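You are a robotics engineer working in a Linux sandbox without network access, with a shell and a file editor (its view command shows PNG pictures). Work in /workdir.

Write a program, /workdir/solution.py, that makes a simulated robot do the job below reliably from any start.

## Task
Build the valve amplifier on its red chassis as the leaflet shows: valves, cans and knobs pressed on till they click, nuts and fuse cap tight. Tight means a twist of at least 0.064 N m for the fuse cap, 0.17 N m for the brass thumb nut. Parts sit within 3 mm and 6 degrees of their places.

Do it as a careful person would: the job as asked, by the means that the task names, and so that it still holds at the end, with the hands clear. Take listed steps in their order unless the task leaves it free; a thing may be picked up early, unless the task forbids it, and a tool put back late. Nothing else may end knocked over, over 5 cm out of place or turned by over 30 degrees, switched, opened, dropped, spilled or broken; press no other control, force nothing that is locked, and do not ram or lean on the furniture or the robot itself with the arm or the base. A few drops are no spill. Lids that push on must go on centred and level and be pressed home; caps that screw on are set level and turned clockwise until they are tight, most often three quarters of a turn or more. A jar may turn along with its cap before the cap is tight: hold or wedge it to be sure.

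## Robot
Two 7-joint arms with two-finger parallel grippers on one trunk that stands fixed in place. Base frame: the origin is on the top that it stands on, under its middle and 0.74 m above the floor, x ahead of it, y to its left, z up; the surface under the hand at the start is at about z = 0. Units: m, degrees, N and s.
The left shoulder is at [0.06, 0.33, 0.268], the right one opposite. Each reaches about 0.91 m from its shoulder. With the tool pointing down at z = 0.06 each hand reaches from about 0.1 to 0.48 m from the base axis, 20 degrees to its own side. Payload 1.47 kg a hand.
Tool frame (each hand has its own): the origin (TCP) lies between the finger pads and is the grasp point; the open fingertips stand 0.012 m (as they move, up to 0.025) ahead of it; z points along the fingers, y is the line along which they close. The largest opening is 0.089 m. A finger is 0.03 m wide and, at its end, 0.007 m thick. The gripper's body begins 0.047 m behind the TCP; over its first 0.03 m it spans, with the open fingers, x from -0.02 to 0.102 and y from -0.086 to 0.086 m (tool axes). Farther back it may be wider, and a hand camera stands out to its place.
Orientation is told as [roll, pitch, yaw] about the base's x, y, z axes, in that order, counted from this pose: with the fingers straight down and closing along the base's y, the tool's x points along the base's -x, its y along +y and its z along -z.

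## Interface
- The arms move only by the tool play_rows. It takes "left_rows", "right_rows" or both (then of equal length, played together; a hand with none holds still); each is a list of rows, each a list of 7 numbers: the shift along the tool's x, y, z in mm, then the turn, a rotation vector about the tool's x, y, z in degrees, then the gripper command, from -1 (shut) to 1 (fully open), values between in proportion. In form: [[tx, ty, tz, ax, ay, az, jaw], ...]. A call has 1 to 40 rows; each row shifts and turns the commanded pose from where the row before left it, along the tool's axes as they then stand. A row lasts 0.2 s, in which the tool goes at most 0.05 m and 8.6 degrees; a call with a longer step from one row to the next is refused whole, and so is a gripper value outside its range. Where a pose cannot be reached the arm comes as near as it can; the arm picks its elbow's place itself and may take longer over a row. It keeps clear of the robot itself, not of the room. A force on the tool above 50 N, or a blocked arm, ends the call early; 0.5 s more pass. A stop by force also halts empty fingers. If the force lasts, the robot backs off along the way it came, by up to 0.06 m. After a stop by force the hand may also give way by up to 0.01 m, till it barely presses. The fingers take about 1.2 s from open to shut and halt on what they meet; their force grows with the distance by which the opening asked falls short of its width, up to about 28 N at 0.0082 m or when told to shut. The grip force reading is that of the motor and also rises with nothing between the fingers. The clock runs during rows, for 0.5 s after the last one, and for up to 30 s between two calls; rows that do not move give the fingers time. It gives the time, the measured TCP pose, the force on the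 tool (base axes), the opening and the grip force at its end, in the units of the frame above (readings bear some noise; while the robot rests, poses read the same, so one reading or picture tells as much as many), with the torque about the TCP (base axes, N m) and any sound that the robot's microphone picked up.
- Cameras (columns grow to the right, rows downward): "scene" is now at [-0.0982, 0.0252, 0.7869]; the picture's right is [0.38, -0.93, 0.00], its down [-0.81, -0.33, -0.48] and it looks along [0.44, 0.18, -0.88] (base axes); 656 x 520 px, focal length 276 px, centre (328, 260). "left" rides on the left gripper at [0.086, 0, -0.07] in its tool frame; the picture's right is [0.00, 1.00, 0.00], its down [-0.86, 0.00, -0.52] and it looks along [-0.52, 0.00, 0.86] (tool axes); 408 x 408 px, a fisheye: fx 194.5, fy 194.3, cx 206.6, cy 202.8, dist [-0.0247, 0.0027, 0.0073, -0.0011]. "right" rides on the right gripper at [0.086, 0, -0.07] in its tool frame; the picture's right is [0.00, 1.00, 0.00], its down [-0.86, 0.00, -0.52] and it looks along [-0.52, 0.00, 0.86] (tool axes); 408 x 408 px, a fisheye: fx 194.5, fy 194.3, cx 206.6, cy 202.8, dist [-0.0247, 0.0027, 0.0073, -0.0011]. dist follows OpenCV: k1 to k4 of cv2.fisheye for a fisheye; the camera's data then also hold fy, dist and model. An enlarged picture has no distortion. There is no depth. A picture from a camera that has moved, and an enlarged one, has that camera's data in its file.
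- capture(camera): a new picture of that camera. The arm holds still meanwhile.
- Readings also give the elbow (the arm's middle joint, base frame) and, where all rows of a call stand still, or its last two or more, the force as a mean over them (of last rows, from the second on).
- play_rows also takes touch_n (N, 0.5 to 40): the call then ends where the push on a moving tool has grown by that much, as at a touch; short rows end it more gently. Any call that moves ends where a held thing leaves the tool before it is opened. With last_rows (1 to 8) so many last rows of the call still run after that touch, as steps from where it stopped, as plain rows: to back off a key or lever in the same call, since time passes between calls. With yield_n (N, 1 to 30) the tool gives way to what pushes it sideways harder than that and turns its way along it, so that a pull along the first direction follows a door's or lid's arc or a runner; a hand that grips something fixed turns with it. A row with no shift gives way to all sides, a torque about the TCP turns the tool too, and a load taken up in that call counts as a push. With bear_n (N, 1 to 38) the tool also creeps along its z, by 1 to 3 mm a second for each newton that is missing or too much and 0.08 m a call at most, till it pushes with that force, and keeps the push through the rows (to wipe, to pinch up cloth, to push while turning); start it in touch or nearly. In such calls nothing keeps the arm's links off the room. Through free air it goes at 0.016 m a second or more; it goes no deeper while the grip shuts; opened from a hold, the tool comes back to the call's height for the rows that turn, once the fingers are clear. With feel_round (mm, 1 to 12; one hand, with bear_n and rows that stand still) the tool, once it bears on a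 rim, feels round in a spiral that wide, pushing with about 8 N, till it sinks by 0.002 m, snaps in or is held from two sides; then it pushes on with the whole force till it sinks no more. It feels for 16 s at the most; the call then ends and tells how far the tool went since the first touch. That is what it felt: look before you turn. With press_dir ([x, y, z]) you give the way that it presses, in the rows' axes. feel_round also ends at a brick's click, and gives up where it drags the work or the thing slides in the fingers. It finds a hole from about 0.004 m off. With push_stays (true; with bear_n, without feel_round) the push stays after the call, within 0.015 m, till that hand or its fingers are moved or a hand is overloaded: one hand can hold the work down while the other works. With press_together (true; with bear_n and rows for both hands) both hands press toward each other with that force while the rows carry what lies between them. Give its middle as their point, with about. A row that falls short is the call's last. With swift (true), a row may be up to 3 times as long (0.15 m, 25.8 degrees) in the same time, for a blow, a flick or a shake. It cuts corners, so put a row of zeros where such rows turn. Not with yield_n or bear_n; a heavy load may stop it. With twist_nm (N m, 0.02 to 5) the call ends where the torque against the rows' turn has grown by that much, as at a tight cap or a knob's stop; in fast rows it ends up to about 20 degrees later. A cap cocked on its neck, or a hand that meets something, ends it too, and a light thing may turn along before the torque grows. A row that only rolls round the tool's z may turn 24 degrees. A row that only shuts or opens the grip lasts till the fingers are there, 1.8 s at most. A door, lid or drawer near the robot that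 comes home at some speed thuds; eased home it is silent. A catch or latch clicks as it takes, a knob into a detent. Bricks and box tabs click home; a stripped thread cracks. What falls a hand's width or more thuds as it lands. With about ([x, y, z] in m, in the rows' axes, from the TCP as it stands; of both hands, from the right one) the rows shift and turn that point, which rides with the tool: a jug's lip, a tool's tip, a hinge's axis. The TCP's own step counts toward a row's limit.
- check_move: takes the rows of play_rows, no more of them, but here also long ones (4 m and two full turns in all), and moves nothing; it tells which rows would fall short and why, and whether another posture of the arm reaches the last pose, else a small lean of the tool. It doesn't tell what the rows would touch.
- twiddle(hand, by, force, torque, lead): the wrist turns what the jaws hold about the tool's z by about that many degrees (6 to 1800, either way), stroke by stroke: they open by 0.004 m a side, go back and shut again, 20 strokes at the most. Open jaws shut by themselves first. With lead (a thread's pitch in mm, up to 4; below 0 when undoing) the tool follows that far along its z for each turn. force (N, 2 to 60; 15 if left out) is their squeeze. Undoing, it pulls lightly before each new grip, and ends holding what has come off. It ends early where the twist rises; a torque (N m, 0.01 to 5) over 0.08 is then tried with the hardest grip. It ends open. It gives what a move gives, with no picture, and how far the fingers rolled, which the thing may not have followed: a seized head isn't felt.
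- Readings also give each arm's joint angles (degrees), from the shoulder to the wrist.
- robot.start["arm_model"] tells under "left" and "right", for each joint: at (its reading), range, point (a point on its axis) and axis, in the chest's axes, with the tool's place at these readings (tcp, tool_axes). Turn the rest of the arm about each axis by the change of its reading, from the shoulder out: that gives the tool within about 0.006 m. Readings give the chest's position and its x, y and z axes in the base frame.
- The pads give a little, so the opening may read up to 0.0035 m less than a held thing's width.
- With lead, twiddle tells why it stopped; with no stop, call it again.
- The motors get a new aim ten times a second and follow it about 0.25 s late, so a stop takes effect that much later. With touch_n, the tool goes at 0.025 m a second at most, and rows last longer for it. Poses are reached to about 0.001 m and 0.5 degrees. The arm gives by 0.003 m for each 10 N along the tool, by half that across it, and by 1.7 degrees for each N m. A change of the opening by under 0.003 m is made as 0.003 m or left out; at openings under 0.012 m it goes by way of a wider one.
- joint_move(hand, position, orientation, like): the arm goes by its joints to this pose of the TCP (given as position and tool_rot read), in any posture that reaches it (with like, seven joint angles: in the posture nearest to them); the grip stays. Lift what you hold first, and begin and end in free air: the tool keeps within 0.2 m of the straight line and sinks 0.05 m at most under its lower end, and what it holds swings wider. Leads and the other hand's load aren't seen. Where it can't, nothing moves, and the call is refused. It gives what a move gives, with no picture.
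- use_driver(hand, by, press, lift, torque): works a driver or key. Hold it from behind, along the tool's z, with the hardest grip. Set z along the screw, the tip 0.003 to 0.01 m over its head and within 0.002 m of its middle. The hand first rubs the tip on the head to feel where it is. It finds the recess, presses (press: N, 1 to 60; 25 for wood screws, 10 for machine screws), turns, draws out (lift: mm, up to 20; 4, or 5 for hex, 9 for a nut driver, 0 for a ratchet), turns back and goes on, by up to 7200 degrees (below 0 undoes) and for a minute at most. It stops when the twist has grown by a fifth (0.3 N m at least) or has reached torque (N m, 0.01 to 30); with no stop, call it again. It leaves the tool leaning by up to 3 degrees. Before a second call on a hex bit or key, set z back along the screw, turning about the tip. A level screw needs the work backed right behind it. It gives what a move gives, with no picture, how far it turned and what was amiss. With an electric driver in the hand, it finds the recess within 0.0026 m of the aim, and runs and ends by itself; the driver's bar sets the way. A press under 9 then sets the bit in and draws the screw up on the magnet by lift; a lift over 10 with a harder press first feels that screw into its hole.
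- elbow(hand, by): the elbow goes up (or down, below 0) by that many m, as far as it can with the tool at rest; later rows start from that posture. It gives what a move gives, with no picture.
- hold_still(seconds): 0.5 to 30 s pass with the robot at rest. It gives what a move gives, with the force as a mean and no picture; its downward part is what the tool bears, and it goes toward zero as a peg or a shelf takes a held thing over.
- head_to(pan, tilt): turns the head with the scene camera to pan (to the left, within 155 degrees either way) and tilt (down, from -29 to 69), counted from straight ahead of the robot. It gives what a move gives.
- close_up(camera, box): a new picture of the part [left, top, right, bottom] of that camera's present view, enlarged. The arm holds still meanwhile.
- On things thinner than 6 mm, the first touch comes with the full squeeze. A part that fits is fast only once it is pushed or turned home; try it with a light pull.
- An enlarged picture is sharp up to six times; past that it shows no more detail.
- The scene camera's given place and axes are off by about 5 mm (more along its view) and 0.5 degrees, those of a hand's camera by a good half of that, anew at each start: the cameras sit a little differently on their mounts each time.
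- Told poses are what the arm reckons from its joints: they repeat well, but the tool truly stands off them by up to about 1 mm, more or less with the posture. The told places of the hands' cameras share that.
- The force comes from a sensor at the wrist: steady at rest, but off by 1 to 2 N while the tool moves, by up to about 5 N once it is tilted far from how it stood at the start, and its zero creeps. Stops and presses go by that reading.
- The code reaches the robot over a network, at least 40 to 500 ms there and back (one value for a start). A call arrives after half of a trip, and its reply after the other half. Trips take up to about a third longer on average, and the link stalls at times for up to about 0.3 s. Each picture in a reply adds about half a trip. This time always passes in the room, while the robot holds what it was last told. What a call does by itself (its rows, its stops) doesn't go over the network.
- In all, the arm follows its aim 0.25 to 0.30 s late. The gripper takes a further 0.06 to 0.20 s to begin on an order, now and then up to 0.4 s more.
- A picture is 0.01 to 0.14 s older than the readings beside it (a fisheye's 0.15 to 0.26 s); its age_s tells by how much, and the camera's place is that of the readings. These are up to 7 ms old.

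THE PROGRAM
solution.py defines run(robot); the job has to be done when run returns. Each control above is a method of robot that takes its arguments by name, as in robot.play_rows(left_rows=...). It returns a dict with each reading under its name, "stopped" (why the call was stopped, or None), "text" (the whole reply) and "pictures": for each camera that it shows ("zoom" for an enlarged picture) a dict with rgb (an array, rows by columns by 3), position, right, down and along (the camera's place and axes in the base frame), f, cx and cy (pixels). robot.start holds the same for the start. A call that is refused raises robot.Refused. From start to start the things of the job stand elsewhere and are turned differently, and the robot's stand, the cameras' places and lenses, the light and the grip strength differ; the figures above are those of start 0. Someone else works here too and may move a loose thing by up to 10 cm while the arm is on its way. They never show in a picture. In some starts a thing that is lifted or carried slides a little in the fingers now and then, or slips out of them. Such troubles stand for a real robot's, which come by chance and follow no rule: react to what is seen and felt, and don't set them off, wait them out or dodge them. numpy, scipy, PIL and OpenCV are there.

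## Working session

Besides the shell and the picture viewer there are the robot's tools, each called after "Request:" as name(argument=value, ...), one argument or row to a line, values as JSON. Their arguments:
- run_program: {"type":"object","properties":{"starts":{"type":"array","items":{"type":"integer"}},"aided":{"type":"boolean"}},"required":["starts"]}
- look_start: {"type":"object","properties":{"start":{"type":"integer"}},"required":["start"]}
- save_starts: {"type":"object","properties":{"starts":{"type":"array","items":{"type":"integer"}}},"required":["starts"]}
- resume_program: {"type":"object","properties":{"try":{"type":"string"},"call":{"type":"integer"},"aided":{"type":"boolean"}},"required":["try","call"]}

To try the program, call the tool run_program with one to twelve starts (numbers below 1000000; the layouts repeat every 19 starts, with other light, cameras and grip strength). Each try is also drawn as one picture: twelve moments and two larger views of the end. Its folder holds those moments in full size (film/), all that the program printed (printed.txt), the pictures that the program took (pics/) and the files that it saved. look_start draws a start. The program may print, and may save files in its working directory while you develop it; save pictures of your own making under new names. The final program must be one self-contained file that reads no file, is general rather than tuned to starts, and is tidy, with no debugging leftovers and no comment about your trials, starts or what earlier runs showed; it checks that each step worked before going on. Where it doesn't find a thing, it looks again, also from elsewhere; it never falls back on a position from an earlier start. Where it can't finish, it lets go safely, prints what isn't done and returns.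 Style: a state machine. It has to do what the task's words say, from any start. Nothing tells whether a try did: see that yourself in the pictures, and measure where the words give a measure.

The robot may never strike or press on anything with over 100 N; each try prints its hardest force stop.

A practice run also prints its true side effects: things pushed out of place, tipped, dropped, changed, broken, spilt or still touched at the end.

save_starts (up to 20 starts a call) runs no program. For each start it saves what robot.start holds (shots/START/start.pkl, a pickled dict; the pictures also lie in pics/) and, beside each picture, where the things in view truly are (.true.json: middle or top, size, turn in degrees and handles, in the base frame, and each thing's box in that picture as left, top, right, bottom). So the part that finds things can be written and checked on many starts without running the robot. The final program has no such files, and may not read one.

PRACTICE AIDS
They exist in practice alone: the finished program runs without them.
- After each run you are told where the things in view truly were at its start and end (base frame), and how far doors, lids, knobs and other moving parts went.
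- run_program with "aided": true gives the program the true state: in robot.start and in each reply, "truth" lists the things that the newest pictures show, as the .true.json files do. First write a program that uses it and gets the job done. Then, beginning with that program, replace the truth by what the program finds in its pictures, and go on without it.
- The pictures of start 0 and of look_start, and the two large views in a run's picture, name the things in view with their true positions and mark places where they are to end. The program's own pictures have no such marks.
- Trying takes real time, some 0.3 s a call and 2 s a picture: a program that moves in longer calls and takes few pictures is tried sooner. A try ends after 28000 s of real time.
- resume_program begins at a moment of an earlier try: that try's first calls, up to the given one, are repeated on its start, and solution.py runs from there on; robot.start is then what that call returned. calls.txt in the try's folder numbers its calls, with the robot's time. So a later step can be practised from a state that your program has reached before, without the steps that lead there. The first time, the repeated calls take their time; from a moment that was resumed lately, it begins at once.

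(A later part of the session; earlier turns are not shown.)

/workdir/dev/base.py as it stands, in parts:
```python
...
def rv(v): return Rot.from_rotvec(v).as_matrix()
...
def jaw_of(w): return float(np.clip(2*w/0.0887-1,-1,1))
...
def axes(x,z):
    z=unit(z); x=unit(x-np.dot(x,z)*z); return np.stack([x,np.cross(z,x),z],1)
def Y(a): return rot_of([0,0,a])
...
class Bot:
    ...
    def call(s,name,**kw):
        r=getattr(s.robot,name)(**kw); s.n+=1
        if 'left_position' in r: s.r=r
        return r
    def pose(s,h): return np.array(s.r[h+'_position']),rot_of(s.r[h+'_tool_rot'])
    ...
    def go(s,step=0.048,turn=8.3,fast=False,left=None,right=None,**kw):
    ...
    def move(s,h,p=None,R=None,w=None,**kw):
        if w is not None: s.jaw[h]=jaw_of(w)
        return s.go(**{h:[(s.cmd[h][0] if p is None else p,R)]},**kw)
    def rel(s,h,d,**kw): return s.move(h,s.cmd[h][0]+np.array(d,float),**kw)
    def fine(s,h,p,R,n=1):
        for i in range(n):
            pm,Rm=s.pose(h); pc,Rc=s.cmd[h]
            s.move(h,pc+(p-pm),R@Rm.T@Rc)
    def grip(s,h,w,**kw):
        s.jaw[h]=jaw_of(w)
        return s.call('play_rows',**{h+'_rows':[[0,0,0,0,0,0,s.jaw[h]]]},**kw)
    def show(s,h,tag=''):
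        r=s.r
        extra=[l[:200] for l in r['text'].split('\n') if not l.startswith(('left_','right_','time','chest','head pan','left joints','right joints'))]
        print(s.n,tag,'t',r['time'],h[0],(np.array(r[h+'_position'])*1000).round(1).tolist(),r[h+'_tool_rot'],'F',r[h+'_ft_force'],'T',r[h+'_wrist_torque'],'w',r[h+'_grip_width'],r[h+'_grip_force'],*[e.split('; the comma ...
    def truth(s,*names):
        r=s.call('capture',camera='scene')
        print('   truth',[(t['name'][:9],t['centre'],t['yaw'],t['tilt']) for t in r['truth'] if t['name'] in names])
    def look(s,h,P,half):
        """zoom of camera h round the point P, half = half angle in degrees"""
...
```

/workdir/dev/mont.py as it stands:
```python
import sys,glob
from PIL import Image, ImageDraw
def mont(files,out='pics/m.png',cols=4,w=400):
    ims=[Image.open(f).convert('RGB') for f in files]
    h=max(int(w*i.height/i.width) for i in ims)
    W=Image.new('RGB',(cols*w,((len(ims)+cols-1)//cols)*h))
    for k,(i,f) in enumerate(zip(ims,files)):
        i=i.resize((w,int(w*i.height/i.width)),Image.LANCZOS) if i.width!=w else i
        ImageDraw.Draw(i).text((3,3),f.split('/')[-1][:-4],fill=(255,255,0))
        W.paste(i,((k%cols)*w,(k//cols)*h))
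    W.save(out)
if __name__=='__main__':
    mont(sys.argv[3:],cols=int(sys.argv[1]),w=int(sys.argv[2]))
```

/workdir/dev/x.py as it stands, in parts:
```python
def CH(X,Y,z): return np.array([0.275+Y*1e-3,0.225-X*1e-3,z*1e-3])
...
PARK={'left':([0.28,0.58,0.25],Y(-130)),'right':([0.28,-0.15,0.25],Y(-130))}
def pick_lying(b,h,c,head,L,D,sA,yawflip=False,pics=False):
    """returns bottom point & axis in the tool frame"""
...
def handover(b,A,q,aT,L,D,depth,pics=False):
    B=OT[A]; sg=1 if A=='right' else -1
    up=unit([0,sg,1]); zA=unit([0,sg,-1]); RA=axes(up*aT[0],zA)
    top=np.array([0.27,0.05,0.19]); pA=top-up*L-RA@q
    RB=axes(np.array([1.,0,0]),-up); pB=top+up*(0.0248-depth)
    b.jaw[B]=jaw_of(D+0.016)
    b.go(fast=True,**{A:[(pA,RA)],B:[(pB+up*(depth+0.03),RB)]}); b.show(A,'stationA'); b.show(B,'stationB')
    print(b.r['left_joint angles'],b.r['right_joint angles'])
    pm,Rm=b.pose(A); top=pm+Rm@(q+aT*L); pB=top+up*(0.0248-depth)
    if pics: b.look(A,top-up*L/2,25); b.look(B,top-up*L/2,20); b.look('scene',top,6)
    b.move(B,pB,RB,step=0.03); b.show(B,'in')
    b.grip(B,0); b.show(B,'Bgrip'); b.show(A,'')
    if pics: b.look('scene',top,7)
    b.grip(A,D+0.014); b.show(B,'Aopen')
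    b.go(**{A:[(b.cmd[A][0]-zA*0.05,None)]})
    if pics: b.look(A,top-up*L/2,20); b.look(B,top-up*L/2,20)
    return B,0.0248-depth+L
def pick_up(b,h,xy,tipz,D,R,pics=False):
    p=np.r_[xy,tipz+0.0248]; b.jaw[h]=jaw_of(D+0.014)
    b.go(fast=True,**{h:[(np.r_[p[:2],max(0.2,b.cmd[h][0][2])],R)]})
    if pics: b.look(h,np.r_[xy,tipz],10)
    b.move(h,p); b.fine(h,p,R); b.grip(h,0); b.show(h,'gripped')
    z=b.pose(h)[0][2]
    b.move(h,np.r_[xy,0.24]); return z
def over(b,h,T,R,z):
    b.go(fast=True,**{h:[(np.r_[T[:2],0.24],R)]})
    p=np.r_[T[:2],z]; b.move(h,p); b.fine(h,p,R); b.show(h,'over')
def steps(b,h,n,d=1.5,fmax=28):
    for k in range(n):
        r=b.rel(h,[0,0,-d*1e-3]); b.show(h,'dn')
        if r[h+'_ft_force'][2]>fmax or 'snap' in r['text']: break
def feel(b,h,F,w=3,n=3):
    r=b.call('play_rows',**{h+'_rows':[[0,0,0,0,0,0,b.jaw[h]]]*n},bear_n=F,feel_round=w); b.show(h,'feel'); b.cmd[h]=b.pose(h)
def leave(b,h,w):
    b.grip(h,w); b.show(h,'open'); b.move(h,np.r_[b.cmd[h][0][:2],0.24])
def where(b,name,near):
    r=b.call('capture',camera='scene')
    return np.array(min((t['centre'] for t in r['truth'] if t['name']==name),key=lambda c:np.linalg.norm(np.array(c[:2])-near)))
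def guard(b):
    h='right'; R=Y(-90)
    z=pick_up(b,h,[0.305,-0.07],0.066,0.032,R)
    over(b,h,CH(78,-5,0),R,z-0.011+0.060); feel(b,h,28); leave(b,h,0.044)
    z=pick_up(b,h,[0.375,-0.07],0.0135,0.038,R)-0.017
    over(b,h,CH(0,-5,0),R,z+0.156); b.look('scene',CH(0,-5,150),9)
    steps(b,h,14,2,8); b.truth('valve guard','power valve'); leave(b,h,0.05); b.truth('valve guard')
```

Request:
run_program(
  starts=[5,24,43,62],
  aided=true,
)

```text
start 5: the program ran to its end; ended at 82 s after 82 calls; force stops 1, the hardest at 50 N; side effects: none; picture: runs/009_start5/film.png
truly, at the start (base frame, m): amplifier chassis middle [0.275, 0.225, 0.077], turned -90.0 degrees; fuse middle [0.23, 0.01, 0.025], turned -90.0 degrees; valve guard middle [0.375, -0.07, 0.02], turned -90.0 degrees; small valve middle [0.318, 0.461, 0.019], turned -171.0 degrees; screening can middle [0.284, 0.377, 0.014], turned -90.0 degrees; power valve middle [0.305, 0.01, 0.053], turned -90.0 degrees; small valve middle [0.399, 0.409, 0.02], turned -167.0 degrees; screening can middle [0.323, 0.581, 0.023], turned 68.0 degrees; power valve middle [0.305, -0.07, 0.053], turned -90.0 degrees; rectifier valve middle [0.293, -0.122, 0.024], turned 21.0 degrees; cream knob middle [0.221, 0.503, 0.019], turned -80.0 degrees; cream knob middle [0.179, 0.6, 0.014], turned -36.0 degrees; cream knob middle [0.234, 0.396, 0.019], turned 85.0 degrees; fuse cap middle [0.253, -0.073, 0.021], turned -85.0 degrees; brass thumb nut middle [0.255, -0.199, 0.016], turned -16.0 degrees; brass thumb nut middle [0.079, -0.127, 0.007], turned 168.0 degrees
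truly, at the end (base frame, m): amplifier chassis middle [0.273, 0.222, 0.077], turned -90.0 degrees; fuse middle [0.23, 0.01, 0.025], turned -90.0 degrees; valve guard middle [0.375, -0.07, 0.02], turned -90.0 degrees; small valve middle [0.318, 0.461, 0.019], turned -171.0 degrees; screening can middle [0.284, 0.377, 0.014], turned -90.0 degrees; power valve middle [0.305, 0.01, 0.053], turned -90.0 degrees; small valve middle [0.291, 0.341, 0.055], turned 153.0 degrees; screening can middle [0.229, 0.345, 0.059], turned -134.0 degrees; power valve middle [0.305, -0.07, 0.053], turned -90.0 degrees; rectifier valve middle [0.293, -0.122, 0.024], turned 21.0 degrees; cream knob middle [0.221, 0.503, 0.019], turned -80.0 degrees; cream knob middle [0.179, 0.6, 0.014], turned -36.0 degrees; cream knob middle [0.234, 0.396, 0.019], turned 85.0 degrees; fuse cap middle [0.253, -0.073, 0.021], turned -85.0 degrees; brass thumb nut middle [0.255, -0.199, 0.016], turned -16.0 degrees; brass thumb nut middle [0.079, -0.127, 0.007], turned 168.0 degrees
296 27.9 stops so far: 1, the hardest at 50 N
66 dn t 69.0 r [270.1, 305.6, 143.3] [-0.2, -0.3, -90.2] F [-0.4, 0.2, 0.5] T [-0.02, -0.06, -0.01] w 0.0296 28.4 stops so far: 1, the hardest at 50 N
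67 dn t 69.8 r [269.9, 305.8, 142.6] [-0.2, -0.3, -90.2] F [-0.4, 0.2, 0.1] T [-0.03, -0.06, 0.01] w 0.0296 27.3 stops so far: 1, the hardest at 50 N
68 dn t 70.6 r [270.0, 305.9, 140.9] [-0.2, -0.3, -90.2] F [-0.4, 0.3, 0.0] T [-0.05, -0.07, 0.0] w 0.0296 28.1 stops so far: 1, the hardest at 50 N
69 dn t 71.4 r [269.9, 305.6, 139.4] [-0.2, -0.3, -90.2] F [0.1, 0.2, 0.1] T [-0.03, 0.01, 0.01] w 0.0296 28.0 stops so far: 1, the hardest at 50 N
70 dn t 72.2 r [269.7, 305.7, 138.0] [-0.2, -0.3, -90.2] F [0.0, 0.4, 0.3] T [-0.05, 0.0, 0.01] w 0.0296 27.5 stops so far: 1, the hardest at 50 N
71 dn t 73.0 r [269.6, 305.5, 136.9] [-0.2, -0.2, -90.2] F [0.3, 0.3, 0.4] T [-0.05, 0.06, 0.0] w 0.0296 27.8 stops so far: 1, the hardest at 50 N
72 dn t 73.8 r [269.5, 305.8, 136.8] [-0.2, -0.2, -90.2] F [0.0, -0.1, 3.3] T [-0.1, 0.06, 0.01] w 0.0296 27.9 stops so far: 1, the hardest at 50 N
73 dn t 74.6 r [269.6, 306.9, 137.0] [-0.2, -0.1, -90.2] F [-0.3, 0.1, 4.1] T [-0.1, 0.05, 0.01] w 0.0296 27.5 stops so far: 1, the hardest at 50 N
74 dn t 75.4 r [269.4, 307.4, 136.9] [-0.2, 0.0, -90.2] F [-0.7, 0.2, 6.2] T [-0.1, 0.07, 0.01] w 0.0296 27.7 stops so far: 1, the hardest at 50 N
75 dn t 76.2 r [269.4, 307.7, 136.8] [-0.2, 0.2, -90.2] F [-0.7, 0.3, 7.4] T [-0.06, 0.13, 0.0] w 0.0296 27.7 stops so far: 1, the hardest at 50 N
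76 dn t 76.9 r [269.4, 308.3, 136.6] [-0.2, 0.3, -90.2] F [-1.4, -0.4, 10.1] T [-0.07, 0.11, 0.0] w 0.0296 28.0 stops so far: 1, the hardest at 50 N
77 dn t 77.7 r [269.3, 308.3, 136.6] [-0.2, 0.4, -90.2] F [-1.7, -0.6, 11.1] T [-0.07, 0.13, 0.0] w 0.0296 27.7 stops so far: 1, the hardest at 50 N
78 dn t 78.5 r [268.6, 309.0, 136.6] [-0.2, 0.4, -90.2] F [-2.2, -0.8, 13.2] T [-0.08, 0.12, 0.01] w 0.0296 28.1 stops so far: 1, the hardest at 50 N
79 dn t 79.3 r [268.4, 309.2, 136.5] [-0.2, 0.6, -90.1] F [-2.3, -0.8, 14.3] T [-0.05, 0.16, 0.01] w 0.0292 28.2 stops so far: 1, the hardest at 50 N
80 open t 80.7 r [268.4, 309.3, 136.4] [-0.3, 0.5, -90.2] F [0.2, 0.2, 0.2] T [-0.02, 0.04, 0.0] w 0.0403 0.0 stops so far: 1, the hardest at 50 N
   truth [('small val', [0.318, 0.461, 0.019], -171.0, 90), ('screening', [0.284, 0.377, 0.014], -90.0, 90), ('small val', [0.291, 0.341, 0.055], 153.0, 90), ('screening', [0.229, 0.345, 0.059], -134.0, 90)]
256.14550137519836

start 24: the program ran to its end; ended at 73 s after 63 calls; force stops 0; side effects: none; picture: runs/009_start24/film.png
truly, at the start (base frame, m): amplifier chassis middle [0.275, 0.225, 0.077], turned -90.0 degrees; fuse middle [0.23, 0.01, 0.025], turned -90.0 degrees; valve guard middle [0.375, -0.07, 0.02], turned -90.0 degrees; small valve middle [0.318, 0.461, 0.019], turned -171.0 degrees; screening can middle [0.284, 0.377, 0.014], turned -90.0 degrees; power valve middle [0.305, 0.01, 0.053], turned -90.0 degrees; small valve middle [0.399, 0.409, 0.02], turned -167.0 degrees; screening can middle [0.323, 0.581, 0.023], turned 68.0 degrees; power valve middle [0.305, -0.07, 0.053], turned -90.0 degrees; rectifier valve middle [0.293, -0.122, 0.024], turned 21.0 degrees; cream knob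 middle [0.221, 0.503, 0.019], turned -80.0 degrees; cream knob middle [0.179, 0.6, 0.014], turned -36.0 degrees; cream knob middle [0.234, 0.396, 0.019], turned 85.0 degrees; fuse cap middle [0.253, -0.073, 0.021], turned -85.0 degrees; brass thumb nut middle [0.255, -0.199, 0.016], turned -16.0 degrees; brass thumb nut middle [0.079, -0.127, 0.007], turned 168.0 degrees
truly, at the end (base frame, m): amplifier chassis middle [0.275, 0.225, 0.077], turned -90.0 degrees; fuse middle [0.23, 0.01, 0.025], turned -90.0 degrees; valve guard middle [0.27, 0.226, 0.138], turned -90.0 degrees; small valve middle [0.318, 0.461, 0.019], turned -171.0 degrees; screening can middle [0.284, 0.377, 0.014], turned -90.0 degrees; power valve middle [0.305, 0.01, 0.053], turned -90.0 degrees; small valve middle [0.399, 0.409, 0.02], turned -167.0 degrees; screening can middle [0.323, 0.581, 0.023], turned 68.0 degrees; power valve middle [0.27, 0.147, 0.088], turned -90.0 degrees; rectifier valve middle [0.291, -0.119, 0.024], turned 103.0 degrees; cream knob middle [0.221, 0.503, 0.019], turned -80.0 degrees; cream knob middle [0.179, 0.6, 0.014], turned -36.0 degrees; cream knob middle [0.234, 0.396, 0.019], turned 85.0 degrees; fuse cap middle [0.251, -0.073, 0.02], turned 166.0 degrees; brass thumb nut middle [0.272, -0.175, 0.016], turned -16.0 degrees; brass thumb nut middle [0.079, -0.127, 0.007], turned 168.0 degrees
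2, 107.9, 180.2] [-0.1, 0.1, -140.1] F [-0.2, 0.0, 0.1] T [0.0, -0.04, 0.0] w 0.0 22.2
50 dn t 59.1 r [269.1, 107.8, 178.0] [-0.1, 0.0, -140.1] F [-0.1, 0.0, 0.3] T [0.0, 0.0, 0.0] w 0.0 22.5
51 dn t 59.9 r [269.2, 107.9, 177.5] [-0.1, 0.1, -140.1] F [0.0, 0.2, 0.7] T [-0.01, -0.02, 0.01] w 0.0 22.7
52 dn t 60.7 r [269.1, 107.9, 177.2] [0.0, 0.1, -140.1] F [-0.9, -1.4, 4.2] T [-0.05, -0.01, 0.0] w 0.0 22.8
53 dn t 61.4 r [269.1, 107.9, 177.2] [0.0, 0.1, -140.1] F [-1.3, -2.6, 6.2] T [-0.07, 0.01, 0.0] w 0.0 22.3
54 twiddle t 63.5 r [268.8, 106.9, 177.2] [0.0, 0.0, -140.1] F [-0.2, -0.4, 0.7] T [-0.01, -0.01, 0.0] w 0.0 22.4 fingers rolled: 0.0 strokes: 0 stopped: the jaws are shut, and hold nothing
['head pan, tilt: [28.5, 66.3]', 'fingers rolled: 0.0', 'strokes: 0', 'stopped: the jaws are shut, and hold nothing']
   truth [('valve gua', [0.27, 0.226, 0.138], -90.0, 0), ('brass thu', [0.272, -0.175, 0.016], -16.0, 0), ('brass thu', [0.079, -0.127, 0.007], 168.0, 0)]
56 twiddle t 65.6 r [268.9, 107.0, 177.3] [-0.1, 0.1, -140.1] F [-0.1, -0.1, 0.2] T [0.0, -0.01, 0.01] w 0.0 22.4 fingers rolled: 0.0 strokes: 0 stopped: the jaws are shut, and hold nothing
['head pan, tilt: [28.5, 66.3]', 'fingers rolled: 0.0', 'strokes: 0', 'stopped: the jaws are shut, and hold nothing']
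   truth [('valve gua', [0.27, 0.226, 0.138], -90.0, 0), ('brass thu', [0.272, -0.175, 0.016], -16.0, 0), ('brass thu', [0.079, -0.127, 0.007], 168.0, 0)]
58 twiddle t 67.8 r [268.9, 107.1, 177.3] [-0.1, 0.1, -140.1] F [-0.2, -0.1, 0.2] T [0.0, -0.03, 0.0] w 0.0 23.0 fingers rolled: 0.0 strokes: 0 stopped: the jaws are shut, and hold nothing
['head pan, tilt: [28.5, 66.3]', 'fingers rolled: 0.0', 'strokes: 0', 'stopped: the jaws are shut, and hold nothing']
   truth [('valve gua', [0.27, 0.226, 0.138], -90.0, 0), ('brass thu', [0.272, -0.175, 0.016], -16.0, 0), ('brass thu', [0.079, -0.127, 0.007], 168.0, 0)]
60 twiddle t 70.0 r [268.9, 107.1, 177.3] [-0.1, 0.1, -140.1] F [-0.2, 0.0, 0.3] T [0.0, -0.02, 0.01] w 0.0 22.1 fingers rolled: 0.0 strokes: 0 stopped: the jaws are shut, and hold nothing
['head pan, tilt: [28.5, 66.3]', 'fingers rolled: 0.0', 'strokes: 0', 'stopped: the jaws are shut, and hold nothing']
   truth [('valve gua', [0.27, 0.226, 0.138], -90.0, 0), ('brass thu', [0.272, -0.175, 0.016], -16.0, 0), ('brass thu', [0.079, -0.127, 0.007], 168.0, 0)]
62 open t 71.6 r [268.9, 106.9, 176.9] [0.0, 0.1, -140.0] F [-0.4, 0.3, 0.1] T [-0.05, -0.06, 0.01] w 0.0503 0.0
198.97922253608704

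start 43: the program ran to its end; ended at 79 s after 66 calls; force stops 0; side effects: none; picture: runs/009_start43/film.png
truly, at the start (base frame, m): amplifier chassis middle [0.275, 0.225, 0.077], turned -90.0 degrees; fuse middle [0.23, 0.01, 0.025], turned -90.0 degrees; valve guard middle [0.375, -0.07, 0.02], turned -90.0 degrees; small valve middle [0.318, 0.461, 0.019], turned -171.0 degrees; screening can middle [0.284, 0.377, 0.014], turned -90.0 degrees; power valve middle [0.305, 0.01, 0.053], turned -90.0 degrees; small valve middle [0.399, 0.409, 0.02], turned -167.0 degrees; screening can middle [0.323, 0.581, 0.023], turned 68.0 degrees; power valve middle [0.305, -0.07, 0.053], turned -90.0 degrees; rectifier valve middle [0.293, -0.122, 0.024], turned 21.0 degrees; cream knob middle [0.221, 0.503, 0.019], turned -80.0 degrees; cream knob middle [0.179, 0.6, 0.014], turned -36.0 degrees; cream knob middle [0.234, 0.396, 0.019], turned 85.0 degrees; fuse cap middle [0.253, -0.073, 0.021], turned -85.0 degrees; brass thumb nut middle [0.255, -0.199, 0.016], turned -16.0 degrees; brass thumb nut middle [0.079, -0.127, 0.007], turned 168.0 degrees
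truly, at the end (base frame, m): amplifier chassis middle [0.275, 0.225, 0.077], turned -90.0 degrees; fuse middle [0.216, 0.135, 0.061], turned 1.0 degrees; valve guard middle [0.271, 0.226, 0.138], turned -90.0 degrees; small valve middle [0.318, 0.461, 0.019], turned -171.0 degrees; screening can middle [0.284, 0.377, 0.014], turned -90.0 degrees; power valve middle [0.305, 0.01, 0.053], turned -90.0 degrees; small valve middle [0.399, 0.409, 0.02], turned -167.0 degrees; screening can middle [0.323, 0.581, 0.023], turned 68.0 degrees; power valve middle [0.271, 0.148, 0.088], turned -90.0 degrees; rectifier valve middle [0.292, -0.119, 0.024], turned 103.0 degrees; cream knob middle [0.221, 0.503, 0.019], turned -80.0 degrees; cream knob middle [0.179, 0.6, 0.014], turned -36.0 degrees; cream knob middle [0.234, 0.396, 0.019], turned 85.0 degrees; fuse cap middle [0.249, -0.073, 0.02], turned 171.0 degrees; brass thumb nut middle [0.255, -0.199, 0.016], turned -16.0 degrees; brass thumb nut middle [0.079, -0.127, 0.007], turned 168.0 degrees
 -89.7] F [-0.1, -0.1, -1.3] T [0.01, -0.01, 0.0] w 0.0379 27.6
32 dn t 45.1 r [269.5, 224.7, 156.2] [0.1, 0.2, -89.7] F [-0.1, -0.8, 0.1] T [0.12, 0.01, -0.01] w 0.0379 27.8
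33 dn t 46.0 r [269.5, 224.7, 156.2] [0.1, 0.2, -89.7] F [-0.8, -2.7, 3.6] T [0.03, 0.02, -0.01] w 0.0379 28.1
34 dn t 46.9 r [269.5, 224.7, 156.2] [0.1, 0.2, -89.7] F [-1.3, -4.5, 6.7] T [0.02, 0.05, 0.0] w 0.0379 28.0
35 dn t 47.8 r [269.5, 224.8, 156.2] [0.1, 0.2, -89.7] F [-1.9, -6.4, 9.9] T [-0.04, 0.08, 0.0] w 0.0379 28.2
   truth [('valve gua', [0.271, 0.226, 0.138], -90.0, 0), ('power val', [0.305, 0.01, 0.053], -90.0, 0), ('power val', [0.271, 0.148, 0.088], -90.0, 2)]
37 open t 50.2 r [269.4, 224.8, 156.1] [0.1, 0.2, -89.7] F [0.0, 0.1, 0.0] T [-0.01, 0.0, 0.01] w 0.0496 0.0
   truth [('valve gua', [0.271, 0.226, 0.138], -90.0, 0)]
44 gripped t 58.6 r [230.2, 9.8, 55.9] [0.1, -0.1, -90.3] F [-0.5, 0.3, 0.2] T [-0.03, 0.0, 0.0] w 0.0064 27.1
48 over t 64.2 r [217.2, 134.6, 110.6] [-0.2, 0.1, 0.3] F [-0.1, 0.0, -0.1] T [0.0, -0.01, 0.0] w 0.0064 26.7
51 dn t 65.5 r [217.3, 134.7, 108.6] [-0.3, 0.1, 0.3] F [0.0, -0.1, 0.1] T [0.01, 0.0, 0.0] w 0.0064 27.0
52 dn t 66.5 r [217.2, 134.7, 106.0] [-0.3, 0.1, 0.3] F [0.0, 0.2, -0.1] T [-0.03, 0.0, 0.0] w 0.0064 26.9
53 dn t 67.3 r [217.0, 135.5, 104.9] [-0.2, 0.1, 0.3] F [-0.5, 0.5, 1.6] T [0.0, 0.03, 0.0] w 0.0064 27.3
54 dn t 68.2 r [216.8, 135.4, 104.6] [-0.1, 0.1, 0.3] F [-1.4, 0.8, 3.5] T [0.03, 0.07, 0.0] w 0.0064 27.3
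55 dn t 69.2 r [216.9, 135.2, 100.5] [0.1, -0.1, 0.3] F [-2.0, 0.0, 0.0] T [0.02, 0.11, 0.01] w 0.0064 27.0
56 dn t 70.0 r [216.7, 135.2, 99.3] [0.2, -0.2, 0.3] F [-2.2, 1.4, 0.6] T [0.01, 0.11, 0.01] w 0.0064 27.5
57 dn t 71.0 r [216.7, 135.1, 96.4] [0.1, -0.1, 0.3] F [-1.2, 0.5, 0.7] T [-0.02, 0.18, 0.0] w 0.0064 27.7
58 dn t 71.9 r [216.8, 135.1, 95.6] [0.3, 0.0, 0.3] F [-2.3, 1.2, 0.4] T [0.06, 0.09, 0.0] w 0.0064 26.8
59 dn t 72.8 r [216.6, 134.8, 92.5] [0.2, 0.0, 0.3] F [-2.0, 1.4, 0.5] T [0.05, 0.06, 0.0] w 0.0064 26.9
60 dn t 73.7 r [217.1, 135.1, 91.6] [0.1, 0.0, 0.3] F [-2.4, -0.5, 2.7] T [0.03, 0.11, 0.0] w 0.0064 26.5
61 dn t 74.6 r [217.1, 135.1, 91.5] [0.2, -0.1, 0.3] F [-2.6, -0.7, 5.9] T [0.01, 0.12, 0.01] w 0.0064 26.9
62 dn t 75.5 r [217.3, 135.4, 91.4] [0.2, -0.1, 0.3] F [-3.1, -2.0, 9.5] T [-0.04, 0.1, 0.0] w 0.0064 27.3
63 open t 77.2 r [217.3, 135.2, 91.4] [0.1, -0.1, 0.2] F [0.2, 0.0, -0.1] T [0.0, 0.03, 0.0] w 0.016 0.1
   truth [('fuse', [0.216, 0.135, 0.061], 1.0, 0)]
229.43733072280884

start 62: the program ran to its end; ended at 126 s after 64 calls; force stops 0; side effects: none; picture: runs/009_start62/film.png
truly, at the start (base frame, m): amplifier chassis middle [0.275, 0.225, 0.077], turned -90.0 degrees; fuse middle [0.23, 0.01, 0.025], turned -90.0 degrees; valve guard middle [0.375, -0.07, 0.02], turned -90.0 degrees; small valve middle [0.318, 0.461, 0.019], turned -171.0 degrees; screening can middle [0.284, 0.377, 0.014], turned -90.0 degrees; power valve middle [0.305, 0.01, 0.053], turned -90.0 degrees; small valve middle [0.399, 0.409, 0.02], turned -167.0 degrees; screening can middle [0.323, 0.581, 0.023], turned 68.0 degrees; power valve middle [0.305, -0.07, 0.053], turned -90.0 degrees; rectifier valve middle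 [0.293, -0.122, 0.024], turned 21.0 degrees; cream knob middle [0.221, 0.503, 0.019], turned -80.0 degrees; cream knob middle [0.179, 0.6, 0.014], turned -36.0 degrees; cream knob middle [0.234, 0.396, 0.019], turned 85.0 degrees; fuse cap middle [0.253, -0.073, 0.021], turned -85.0 degrees; brass thumb nut middle [0.255, -0.199, 0.016], turned -16.0 degrees; brass thumb nut middle [0.079, -0.127, 0.007], turned 168.0 degrees
truly, at the end (base frame, m): amplifier chassis middle [0.278, 0.22, 0.077], turned -92.0 degrees; fuse middle [0.23, 0.01, 0.025], turned -90.0 degrees; valve guard middle [0.375, -0.07, 0.02], turned -90.0 degrees; small valve middle [0.318, 0.461, 0.019], turned -171.0 degrees; screening can middle [0.284, 0.377, 0.014], turned -90.0 degrees; power valve middle [0.305, 0.01, 0.053], turned -90.0 degrees; small valve middle [0.399, 0.409, 0.02], turned -167.0 degrees; screening can middle [0.323, 0.581, 0.023], turned 68.0 degrees; power valve middle [0.305, -0.07, 0.053], turned -90.0 degrees; rectifier valve middle [0.293, -0.123, 0.024], turned -34.0 degrees; cream knob middle [0.223, 0.267, 0.059], turned 34.0 degrees; cream knob middle [0.179, 0.6, 0.014], turned -36.0 degrees; cream knob middle [0.234, 0.396, 0.019], turned 85.0 degrees; fuse cap middle [0.216, 0.132, 0.069], turned -73.0 degrees; brass thumb nut middle [0.255, -0.199, 0.016], turned -16.0 degrees; brass thumb nut middle [0.079, -0.127, 0.007], turned 168.0 degrees
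'cream kno', [0.179, 0.6, 0.014], -36.0, 30), ('cream kno', [0.234, 0.396, 0.019], 85.0, 0)]
35 gripped t 37.7 r [249.1, -87.9, 41.1] [-0.1, 0.0, 77.5] F [0.1, -0.1, 0.3] T [0.02, 0.02, 0.0] w 0.0228 27.5
37 stationA t 41.1 r [269.7, 13.5, 181.9] [0.1, -44.8, 89.8] F [-0.2, 0.2, 0.1] T [-0.03, 0.0, -0.03] w 0.0228 27.7
37 stationB t 41.1 l [269.4, 89.4, 229.1] [44.6, -0.1, 179.8] F [-0.5, -0.2, -0.6] T [-0.06, -0.03, 0.06] w 0.0389 0.0
[87.6, -89.7, -65.0, 167.0, -52.7, 52.2, 71.7] [8.9, -31.2, 39.8, 158.0, 87.6, 45.2, 73.3]
41 in t 42.5 l [269.3, 57.8, 196.9] [44.7, 0.0, -179.9] F [-0.3, 0.3, -0.3] T [-0.05, -0.01, 0.03] w 0.0389 0.1
42 Bgrip t 44.2 l [269.5, 57.5, 197.1] [44.7, 0.0, -179.9] F [0.0, 1.1, -0.3] T [-0.01, 0.01, -0.12] w 0.0228 28.4
42  t 44.2 r [269.6, 13.7, 182.7] [0.1, -44.8, 89.8] F [-0.1, -0.5, 0.5] T [0.0, 0.0, 0.11] w 0.0228 28.0
44 Aopen t 45.6 l [269.5, 57.3, 197.3] [44.8, 0.0, -179.9] F [-0.3, -0.1, -0.1] T [0.01, -0.01, 0.04] w 0.0228 28.3
51 over t 53.4 l [217.3, 134.8, 105.7] [0.0, 0.1, 119.7] F [0.1, 0.0, -0.5] T [0.01, 0.02, 0.01] w 0.0228 27.4
52 dn t 54.2 l [217.5, 134.5, 104.2] [0.0, 0.1, 119.7] F [0.0, -0.3, -0.4] T [0.05, 0.0, 0.01] w 0.0228 28.1
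53 dn t 55.1 l [217.2, 134.7, 103.2] [0.0, 0.1, 119.7] F [-0.1, 0.0, -0.3] T [0.0, -0.01, 0.0] w 0.0228 28.2
54 dn t 55.9 l [217.5, 134.6, 100.7] [0.0, 0.1, 119.7] F [-0.2, -0.3, -0.1] T [0.04, -0.01, 0.01] w 0.0228 28.2
55 dn t 56.7 l [217.6, 134.4, 100.6] [0.0, 0.1, 119.8] F [-0.4, -0.3, 2.0] T [0.02, -0.01, 0.01] w 0.0228 28.3
56 dn t 57.5 l [217.7, 134.3, 100.5] [0.0, 0.1, 119.8] F [-1.8, 1.7, 8.9] T [0.15, 0.05, 0.0] w 0.0228 27.8
57 twiddle t 100.1 l [216.1, 132.6, 100.7] [-0.4, 0.1, 78.9] F [-0.1, 0.3, -0.4] T [-0.03, -0.01, 0.0] w 0.0347 0.1 fingers rolled: 270.0 strokes: 6
   truth [('fuse cap', [0.216, 0.132, 0.069], -58.0, 0)]
59 twiddle t 112.0 l [215.9, 132.1, 100.6] [-0.3, 0.4, 67.5] F [0.2, -0.1, 0.1] T [0.01, 0.02, 0.0] w 0.0347 0.0 fingers rolled: 11.0 strokes: 2 stopped: the twist at the wrist rose to the torque asked for
   truth [('fuse cap', [0.216, 0.132, 0.069], -70.0, 0)]
61 twiddle t 123.9 l [216.0, 132.4, 100.4] [-0.3, 0.9, 66.9] F [0.0, 0.1, -0.3] T [0.0, 0.0, 0.01] w 0.0347 0.0 fingers rolled: 1.0 strokes: 2 stopped: the twist at the wrist rose to the torque asked for
   truth [('fuse cap', [0.216, 0.132, 0.069], -73.0, 0)]
63 open t 125.2 l [216.0, 132.4, 100.4] [-0.3, 0.9, 66.9] F [0.0, -0.2, -0.2] T [0.05, 0.01, 0.01] w 0.0499 0.0
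314.0538902282715
```

```bash
cd /workdir; sh() { sed -e 's/stops so far.*//' -e 's/ T \[[^]]*\]//' -e 's/\] \[[^]]*\] F/] F/' ; }; head -42 runs/009_start5/printed.txt | sh | awk 'NR<16 || NR>24' | cut -c1-220; echo; sed -n '2,5p;19,26p' runs/009_start24/printed.txt | sh | cut -c1-250; echo; head -19 runs/009_start62/printed.txt | sh | cut -c1-200; python3 dev/mont.py 5 320 runs/009_start5/pics/*zoom.png
```

```text
5 gripped t 6.8 l [395.1, 422.9, 41.0] F [0.1, 0.1, 0.3] w 0.0207 27.9
7 stationA t 10.1 l [278.4, 114.4, 177.9] F [-4.2, 4.2, 4.2] w 0.0207 27.6 
7 stationB t 10.1 r [272.6, -18.9, 233.6] F [0.2, 0.6, 0.1] w 0.0366 0.0 
[16.9, -43.0, 6.2, 169.6, 58.3, 52.4, 75.7] [34.6, -35.6, 10.5, 156.5, 49.2, 42.8, 2.1]
11 in t 11.7 r [278.8, 66.6, 191.8] F [-0.4, 0.0, 0.3] w 0.0366 0.1 
12 Bgrip t 13.1 r [278.6, 67.4, 192.8] F [-0.2, 2.8, 1.9] w 0.0211 28.2 
12  t 13.1 l [278.1, 114.5, 178.0] F [0.2, -0.2, 0.8] w 0.0207 27.4 
14 Aopen t 14.8 r [278.8, 67.1, 192.0] F [0.0, 0.4, 0.8] w 0.0211 27.7 
21 over t 23.6 r [269.4, 304.6, 116.8] F [0.2, 0.4, 0.0] w 0.0211 28.1 
23 dn t 24.6 r [269.1, 304.9, 114.8] F [0.3, 0.5, 0.3] w 0.0211 28.0 
24 dn t 25.4 r [269.3, 304.9, 113.6] F [0.2, 0.5, 0.2] w 0.0211 27.6 
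25 dn t 26.2 r [269.1, 304.8, 112.5] F [-0.1, 0.4, 0.2] w 0.0211 28.1 
26 dn t 27.0 r [269.2, 305.1, 112.2] F [-0.3, -0.5, 3.3] w 0.0211 28.4 
27 dn t 27.8 r [269.2, 305.3, 112.0] F [-0.5, -1.1, 4.9] w 0.0211 28.4 
28 dn t 28.6 r [269.3, 305.2, 112.0] F [-0.9, -0.5, 5.9] w 0.0211 28.3 
38 dn t 36.5 r [269.3, 311.5, 109.9] F [-0.4, 5.0, 18.2] w 0.0211 28.2 
39 open t 38.1 r [269.2, 311.1, 109.8] F [0.2, 0.4, 0.4] w 0.0329 0.0 
   truth [('small val', [0.318, 0.461, 0.019], -171.0, 90), ('small val', [0.285, 0.332, 0.059], 144.0, 106)]
46 gripped t 47.6 l [311.5, 586.1, 42.2] F [-0.1, 0.0, 0.1] w 0.0292 27.5 
48 stationA t 51.5 l [271.0, 95.6, 175.2] F [3.6, 3.1, 3.2] w 0.0278 28.1 
48 stationB t 51.5 r [269.9, 11.9, 229.1] F [0.2, 0.4, 0.1] w 0.0448 0.0 
[38.0, -43.4, -9.2, 172.5, 55.5, 39.2, 78.5] [45.7, -31.2, 4.7, 157.7, 64.2, 32.7, 0.2]
52 in t 52.8 r [270.5, 49.6, 195.0] F [-0.2, 0.6, 0.5] w 0.0448 0.0 
53 Bgrip t 54.0 r [270.8, 47.9, 193.9] F [0.3, -2.8, -0.1] w 0.0359 28.2 
53  t 54.0 l [270.9, 95.6, 175.4] F [3.2, 3.4, 2.9] w 0.0278 28.4 
55 Aopen t 56.1 r [271.1, 50.5, 199.5] F [0.1, 0.5, 6.1] w 0.0329 27.9 
62 over t 64.7 r [270.0, 305.4, 172.1] F [-0.1, 0.5, -0.2] w 0.0296 27.4 
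63  t 66.7 r [269.1, 305.7, 148.4] F [0.5, 0.3, 0.6] w 0.0296 27.6 
64 dn t 67.5 r [269.3, 306.2, 148.4] F [0.3, 0.4, 2.4] w 0.0296 27.6 
65 dn t 68.2 r [270.1, 306.0, 148.1] F [0.4, 0.0, 5.1] w 0.0296 27.9 
66 dn t 69.0 r [270.1, 305.6, 143.3] F [-0.4, 0.2, 0.5] w 0.0296 28.4 
67 dn t 69.8 r [269.9, 305.8, 142.6] F [-0.4, 0.2, 0.1] w 0.0296 27.3 
68 dn t 70.6 r [270.0, 305.9, 140.9] F [-0.4, 0.3, 0.0] w 0.0296 28.1 

9 over t 11.6 r [269.9, 146.8, 139.9] F [-0.1, 0.2, -0.5] w 0.0296 28.1
10 feel t 15.5 r [270.7, 148.2, 125.5] F [-0.4, -1.3, 0.6] w 0.0296 27.7 the right tool went since the first touch: [0.0, 0.0014, -0.0084] heard: snap stopped in row 3 (right hand): it sank and bears again, or is held from two sides
11 open t 16.7 r [270.7, 148.2, 125.5] F [-0.2, 0.0, 0.0] w 0.044 0.0
16 gripped t 23.4 r [374.7, -70.4, 37.9] F [-0.2, 0.2, 0.2] w 0.0381 27.6
34 dn t 40.8 r [270.0, 225.7, 155.6] F [-3.2, -6.8, 9.5] w 0.0381 27.5
   truth [('valve gua', [0.27, 0.226, 0.138], -90.0, 0), ('power val', [0.305, 0.01, 0.053], -90.0, 0), ('power val', [0.27, 0.147, 0.088], -90.0, 0)]
36 open t 43.2 r [269.7, 225.3, 156.8] F [-0.1, 0.0, 0.3] w 0.0503 0.1
   truth [('valve gua', [0.27, 0.226, 0.138], -90.0, 0)]
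43 gripped t 51.3 r [254.8, -199.4, 35.7] F [-0.3, 0.0, -0.1] w 0.0 22.5
47 over t 57.5 r [268.8, 107.5, 181.5] F [-0.2, -0.2, 0.3] w 0.0 22.9
49 dn t 58.4 r [269.2, 107.9, 180.2] F [-0.2, 0.0, 0.1] w 0.0 22.2
50 dn t 59.1 r [269.1, 107.8, 178.0] F [-0.1, 0.0, 0.3] w 0.0 22.5

6 gripped t 7.3 l [221.0, 502.7, 39.7] F [0.2, 0.0, -0.1] w 0.0223 28.1
10 over t 14.3 l [218.9, 269.3, 92.8] F [0.0, -0.3, -0.5] w 0.0223 28.0
12 dn t 15.3 l [218.8, 269.3, 91.7] F [0.1, -0.2, -0.1] w 0.0223 28.3
13 dn t 16.1 l [219.8, 269.8, 90.6] F [-0.2, -0.3, -0.1] w 0.0223 28.4
14 dn t 16.9 l [220.0, 269.7, 90.6] F [-1.8, 0.9, 5.5] w 0.0223 28.3
15 dn t 17.8 l [219.9, 269.7, 90.6] F [-1.7, 1.0, 7.9] w 0.0223 27.7
16 dn t 18.6 l [220.1, 269.7, 90.5] F [-3.6, 2.3, 13.8] w 0.0223 28.0
17 dn t 19.4 l [220.3, 269.7, 90.3] F [-4.8, 1.8, 17.3] w 0.0223 27.8
18 dn t 20.2 l [220.6, 269.6, 89.9] F [-5.0, 2.4, 19.3] w 0.0228 28.7
19 dn t 21.0 l [220.8, 269.5, 89.6] F [-5.9, 2.6, 22.4] w 0.0228 28.2
20 dn t 21.8 l [220.5, 268.7, 86.5] F [-6.9, 0.2, 20.7] w 0.0223 27.8
21 dn t 22.6 l [220.4, 268.5, 85.6] F [-5.1, -0.6, 21.4] w 0.0228 27.8
22 dn t 23.4 l [220.2, 268.7, 84.3] F [-5.5, 0.2, 22.7] w 0.0228 28.6
23 dn t 24.2 l [220.3, 268.7, 83.5] F [-6.0, -0.8, 23.9] w 0.0228 28.4
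24 dn t 25.0 l [220.2, 268.7, 82.0] F [-5.2, -0.2, 23.7] w 0.0223 27.8
25 dn t 25.8 l [220.2, 268.6, 82.0] F [-6.2, -0.5, 27.4] w 0.0223 27.8
26 dn t 26.6 l [220.4, 268.6, 78.7] F [-5.1, -0.7, 24.3] w 0.0223 27.9
27 dn t 27.4 l [220.4, 268.6, 78.6] F [-5.4, -0.2, 27.4] w 0.0223 27.6
28 open t 29.1 l [220.3, 268.5, 78.5] F [0.1, -0.1, 0.0] w 0.0347 0.1
```

View /workdir/pics/m.png

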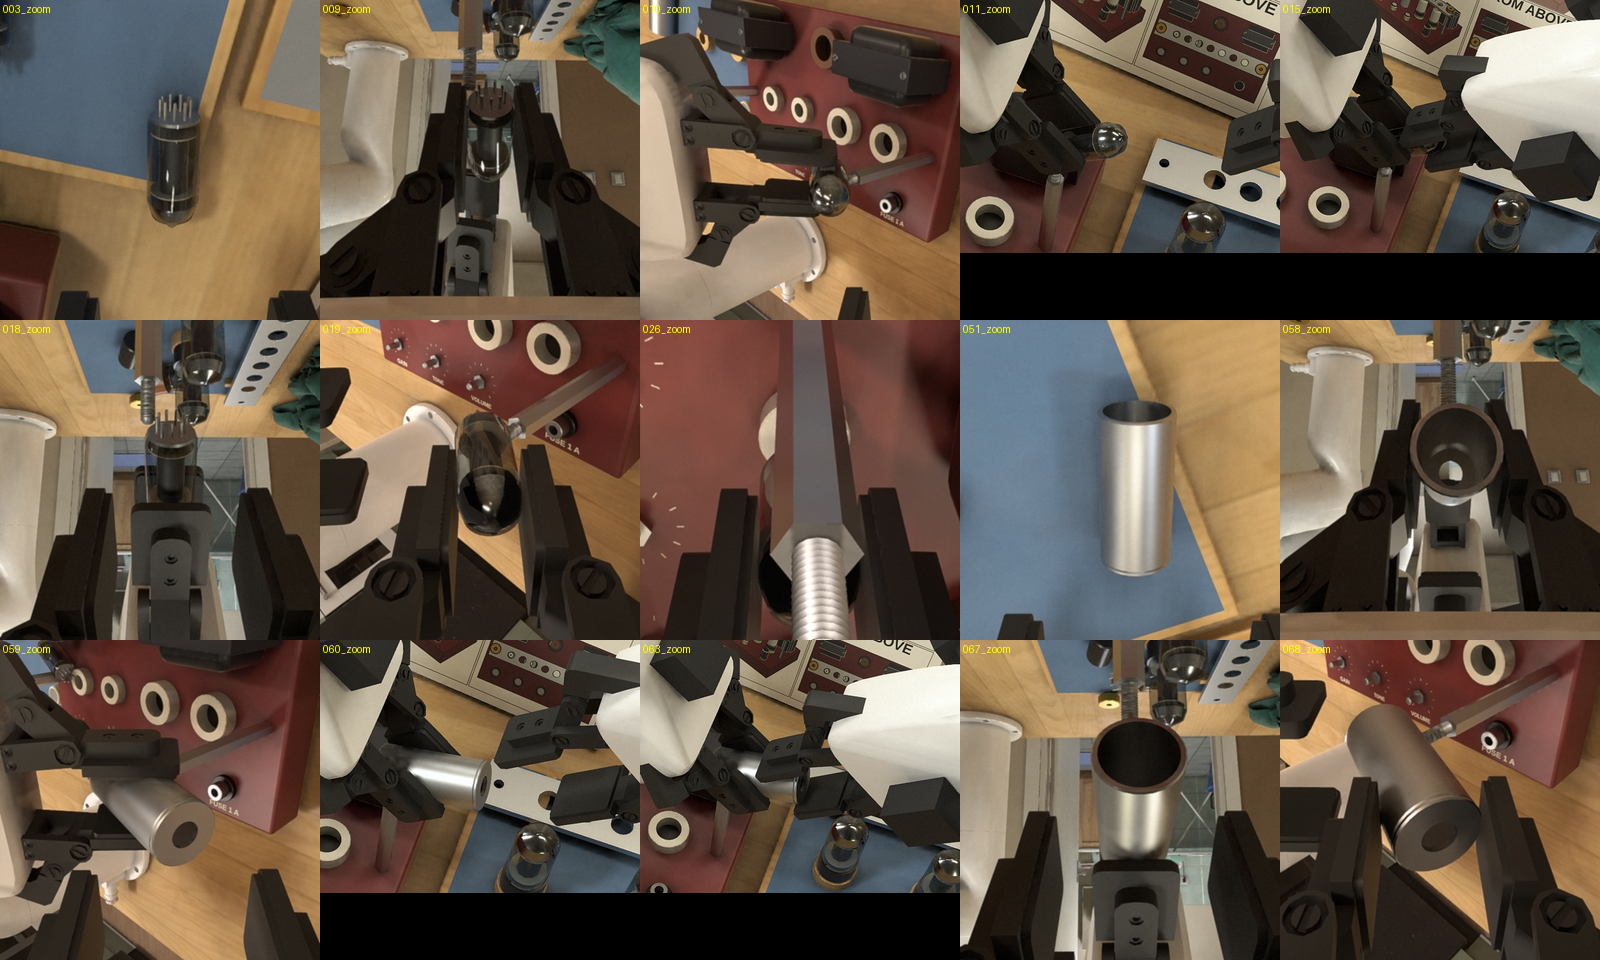

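```bash
cd /workdir
python3 - <<'EOF'
import re
s=open('dev/x.py').read()
s=s.replace("top=np.array([0.27,0.05,0.19])","top=np.array([0.31,0.0,0.25])")
s=s.replace("steps(b,h,14,2,8); b.truth('valve guard','power valve'); leave(b,h,0.05); b.truth('valve guard')","b.rel(h,[0,0,-0.025],step=0.005,touch_n=4); b.show(h); leave(b,h,0.05)").replace("; b.look('scene',CH(0,-5,150),9)","")
s=s.replace("p=np.r_[T[:2],z]; b.move(h,p); b.fine(h,p,R); b.show(h,'over')","p=np.r_[T[:2],z]; b.move(h,p); b.fine(h,p,R)")
s=s.replace("    print(b.r['left_joint angles'],b.r['right_joint angles'])\n","    print(b.r['left_joint angles'],b.r['right_joint angles'])\n")
s+='''
def turn(b,h,deg,per,**kw):
    n=int(np.ceil(abs(deg)/per)); r=b.call('play_rows',**{h+'_rows':[[0,0,0,0,0,deg/n,b.jaw[h]]]*n},**kw)
    if r['stopped'] or 'bear_n' in kw: b.cmd[h]=b.pose(h)
    else: b.cmd[h]=(b.cmd[h][0],b.cmd[h][1]@rv([0,0,np.radians(deg)]))
    b.show(h,'turn'); return r
'''
open('dev/x.py','w').write(s)
EOF
cat > dev/e4.py <<'EOF'
def run(robot):
    b=Bot(robot); t0=time.time(); b.scene=robot.start['pictures']['scene']; f=round(b.scene['f'])
    b.go(fast=True,left=[PARK['left']],right=[PARK['right']])
    if f==339:
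        q,a=pick_lying(b,'left',[0.399,0.409,0.02],-76.6,0.056,0.021,0.014)
        b.rel('left',[0,0,0.08])
        h,z=handover(b,'left',q,a,0.056,0.021,0.022)
        b.go(fast=True,left=[(PARK['left'][0]+[0,-0.2,0],Y(180)),PARK['left']]); R=Y(90)
        over(b,h,CH(-80,-5,0),R,0.058+z); b.show(h); b.look(h,CH(-80,-5,70),14); feel(b,h,28); leave(b,h,0.033); b.truth('small valve')
        b.go(fast=True,right=[PARK['right']])
        q,a=pick_lying(b,'left',[0.323,0.581,0.023],-22,0.063,0.029,0.018,yawflip=True)
        b.rel('left',[0,0,0.08])
        h,z=handover(b,'left',q,a,0.063,0.029,0.022,pics=True)
        b.go(fast=True,left=[PARK['left']])
        over(b,h,CH(-80,-5,0),R,0.107+z); b.show(h); b.rel(h,[0,0,-0.06],step=0.005,touch_n=3); b.show(h); feel(b,h,28); leave(b,h,0.04); b.truth('small valve','screening can')
    if f==262:
        guard(b); h='right'; R=Y(40)
        c=where(b,'brass thumb nut',[0.255,-0.199])
        z=pick_up(b,h,c[:2],0.0125,0.024,Y(-100))-0.009
        over(b,h,CH(118,-5,0),R,z+0.155); b.show(h); feel(b,h,8); b.truth('brass thumb nut')
        turn(b,h,200,20,twist_nm=0.05,bear_n=4); b.truth('brass thumb nut')
        turn(b,h,100,10,twist_nm=0.05,bear_n=4); b.truth('brass thumb nut')
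        if not b.r['stopped']:
            b.grip(h,0.036); turn(b,h,-290,24); b.grip(h,0); b.show(h); turn(b,h,240,10,twist_nm=0.05,bear_n=4); b.truth('brass thumb nut')
        for k in range(12): turn(b,h,3,3)
        b.truth('brass thumb nut','amplifier chassis'); leave(b,h,0.05)
    if f==325:
        guard(b); h='right'; R=Y(0)
        z=pick_up(b,h,[0.23,0.01],0.031,0.006,Y(-90))-0.009
        over(b,h,CH(90,-58,0),R,z+0.061); b.show(h); feel(b,h,8); leave(b,h,0.016)
        b.go(fast=True,right=[PARK['right']]); c=where(b,'fuse cap',[0.253,-0.073])
        q,a=pick_lying(b,'right',c,77.6,0.032,0.023,0.0); b.rel('right',[0,0,0.08])
        h,z=handover(b,'right',q,a,0.032,0.023,0.014)
        b.go(fast=True,right=[PARK['right']]); R=Y(0)
        over(b,h,CH(90,-58,0),R,z+0.08); b.show(h); b.rel(h,[0,0,-0.03],step=0.004,touch_n=2); b.show(h); feel(b,h,8); b.truth('fuse cap','fuse')
        b.grip(h,0.031); b.show(h); b.truth('fuse cap'); b.look('scene',CH(90,-58,120),7)
        turn(b,h,60,3,touch_n=2,twist_nm=0.06); b.look('scene',CH(90,-58,120),7)
    if f==287:
        h='left'; R=Y(-90)
        z=pick_up(b,h,[0.221,0.503],0.015,0.023,Y(180))-0.009
        over(b,h,CH(11,-56,0),R,z+0.062); b.show(h); feel(b,h,32); b.truth('cream knob'); steps(b,h,8,2.5,40); leave(b,h,0.035); b.truth('cream knob','amplifier chassis')
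        b.go(fast=True,left=[PARK['left']]); guard(b)
        c=where(b,'brass thumb nut',[0.255,-0.199]); A,B='right','left'
        z=pick_up(b,A,c[:2],0.017,0.024,Y(-140))-0.009
        RA=axes(np.array([1.,0,0]),[0,1,0]); RB=axes(UP,[0,-1,0]); m=np.array([0.33,0,0.25]); b.jaw[B]=jaw_of(0.04)
        b.go(fast=True,right=[(m-[0,z,0],RA)],left=[(m+[0,0.05,0],RB)]); b.show(A); b.show(B); print(b.r['left_joint angles'],b.r['right_joint angles'])
        m=b.pose(A)[0]+[0,z,0]; p=m+[0,0.0248-0.006,0]; b.fine(B,m+[0,0.05,0],RB); b.rel(B,[0,0.0248-0.056,0],step=0.01); b.show(B); b.look('scene',m,6)
        b.grip(B,0); b.show(B); b.show(A); b.grip(A,0.04); b.rel(A,[0,-0.04,0]); b.show(B); b.look(B,m,10)
        h=B; z=0.0248-0.006+0.014; R=Y(-45)
        b.go(fast=True,right=[PARK['right']],left=[(np.r_[CH(118,-5,0)[:2],0.24],R)])
        over(b,h,CH(118,-5,0),R,z+0.156); b.show(h); feel(b,h,8); b.truth('brass thumb nut')
        turn(b,h,150,20,twist_nm=0.05,bear_n=4); b.truth('brass thumb nut')
        for k in range(2):
            b.grip(h,0.036); turn(b,h,-280,24); b.grip(h,0); b.show(h); r=turn(b,h,280,10,twist_nm=0.1,bear_n=4); b.truth('brass thumb nut')
            if r['stopped']: break
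    print(time.time()-t0)
EOF
cat dev/base.py dev/x.py dev/e4.py > solution.py; cat > dev/log.sh <<'EOF'
sed -e 's/stops so far.*//' -e 's/stopped in row \([0-9]*\) ([a-z]* hand)/STOP \1/' -e 's/the [a-z]* tool went since the first touch/went/' "$@" | cut -c1-250
EOF
```

```text
(no output)
```

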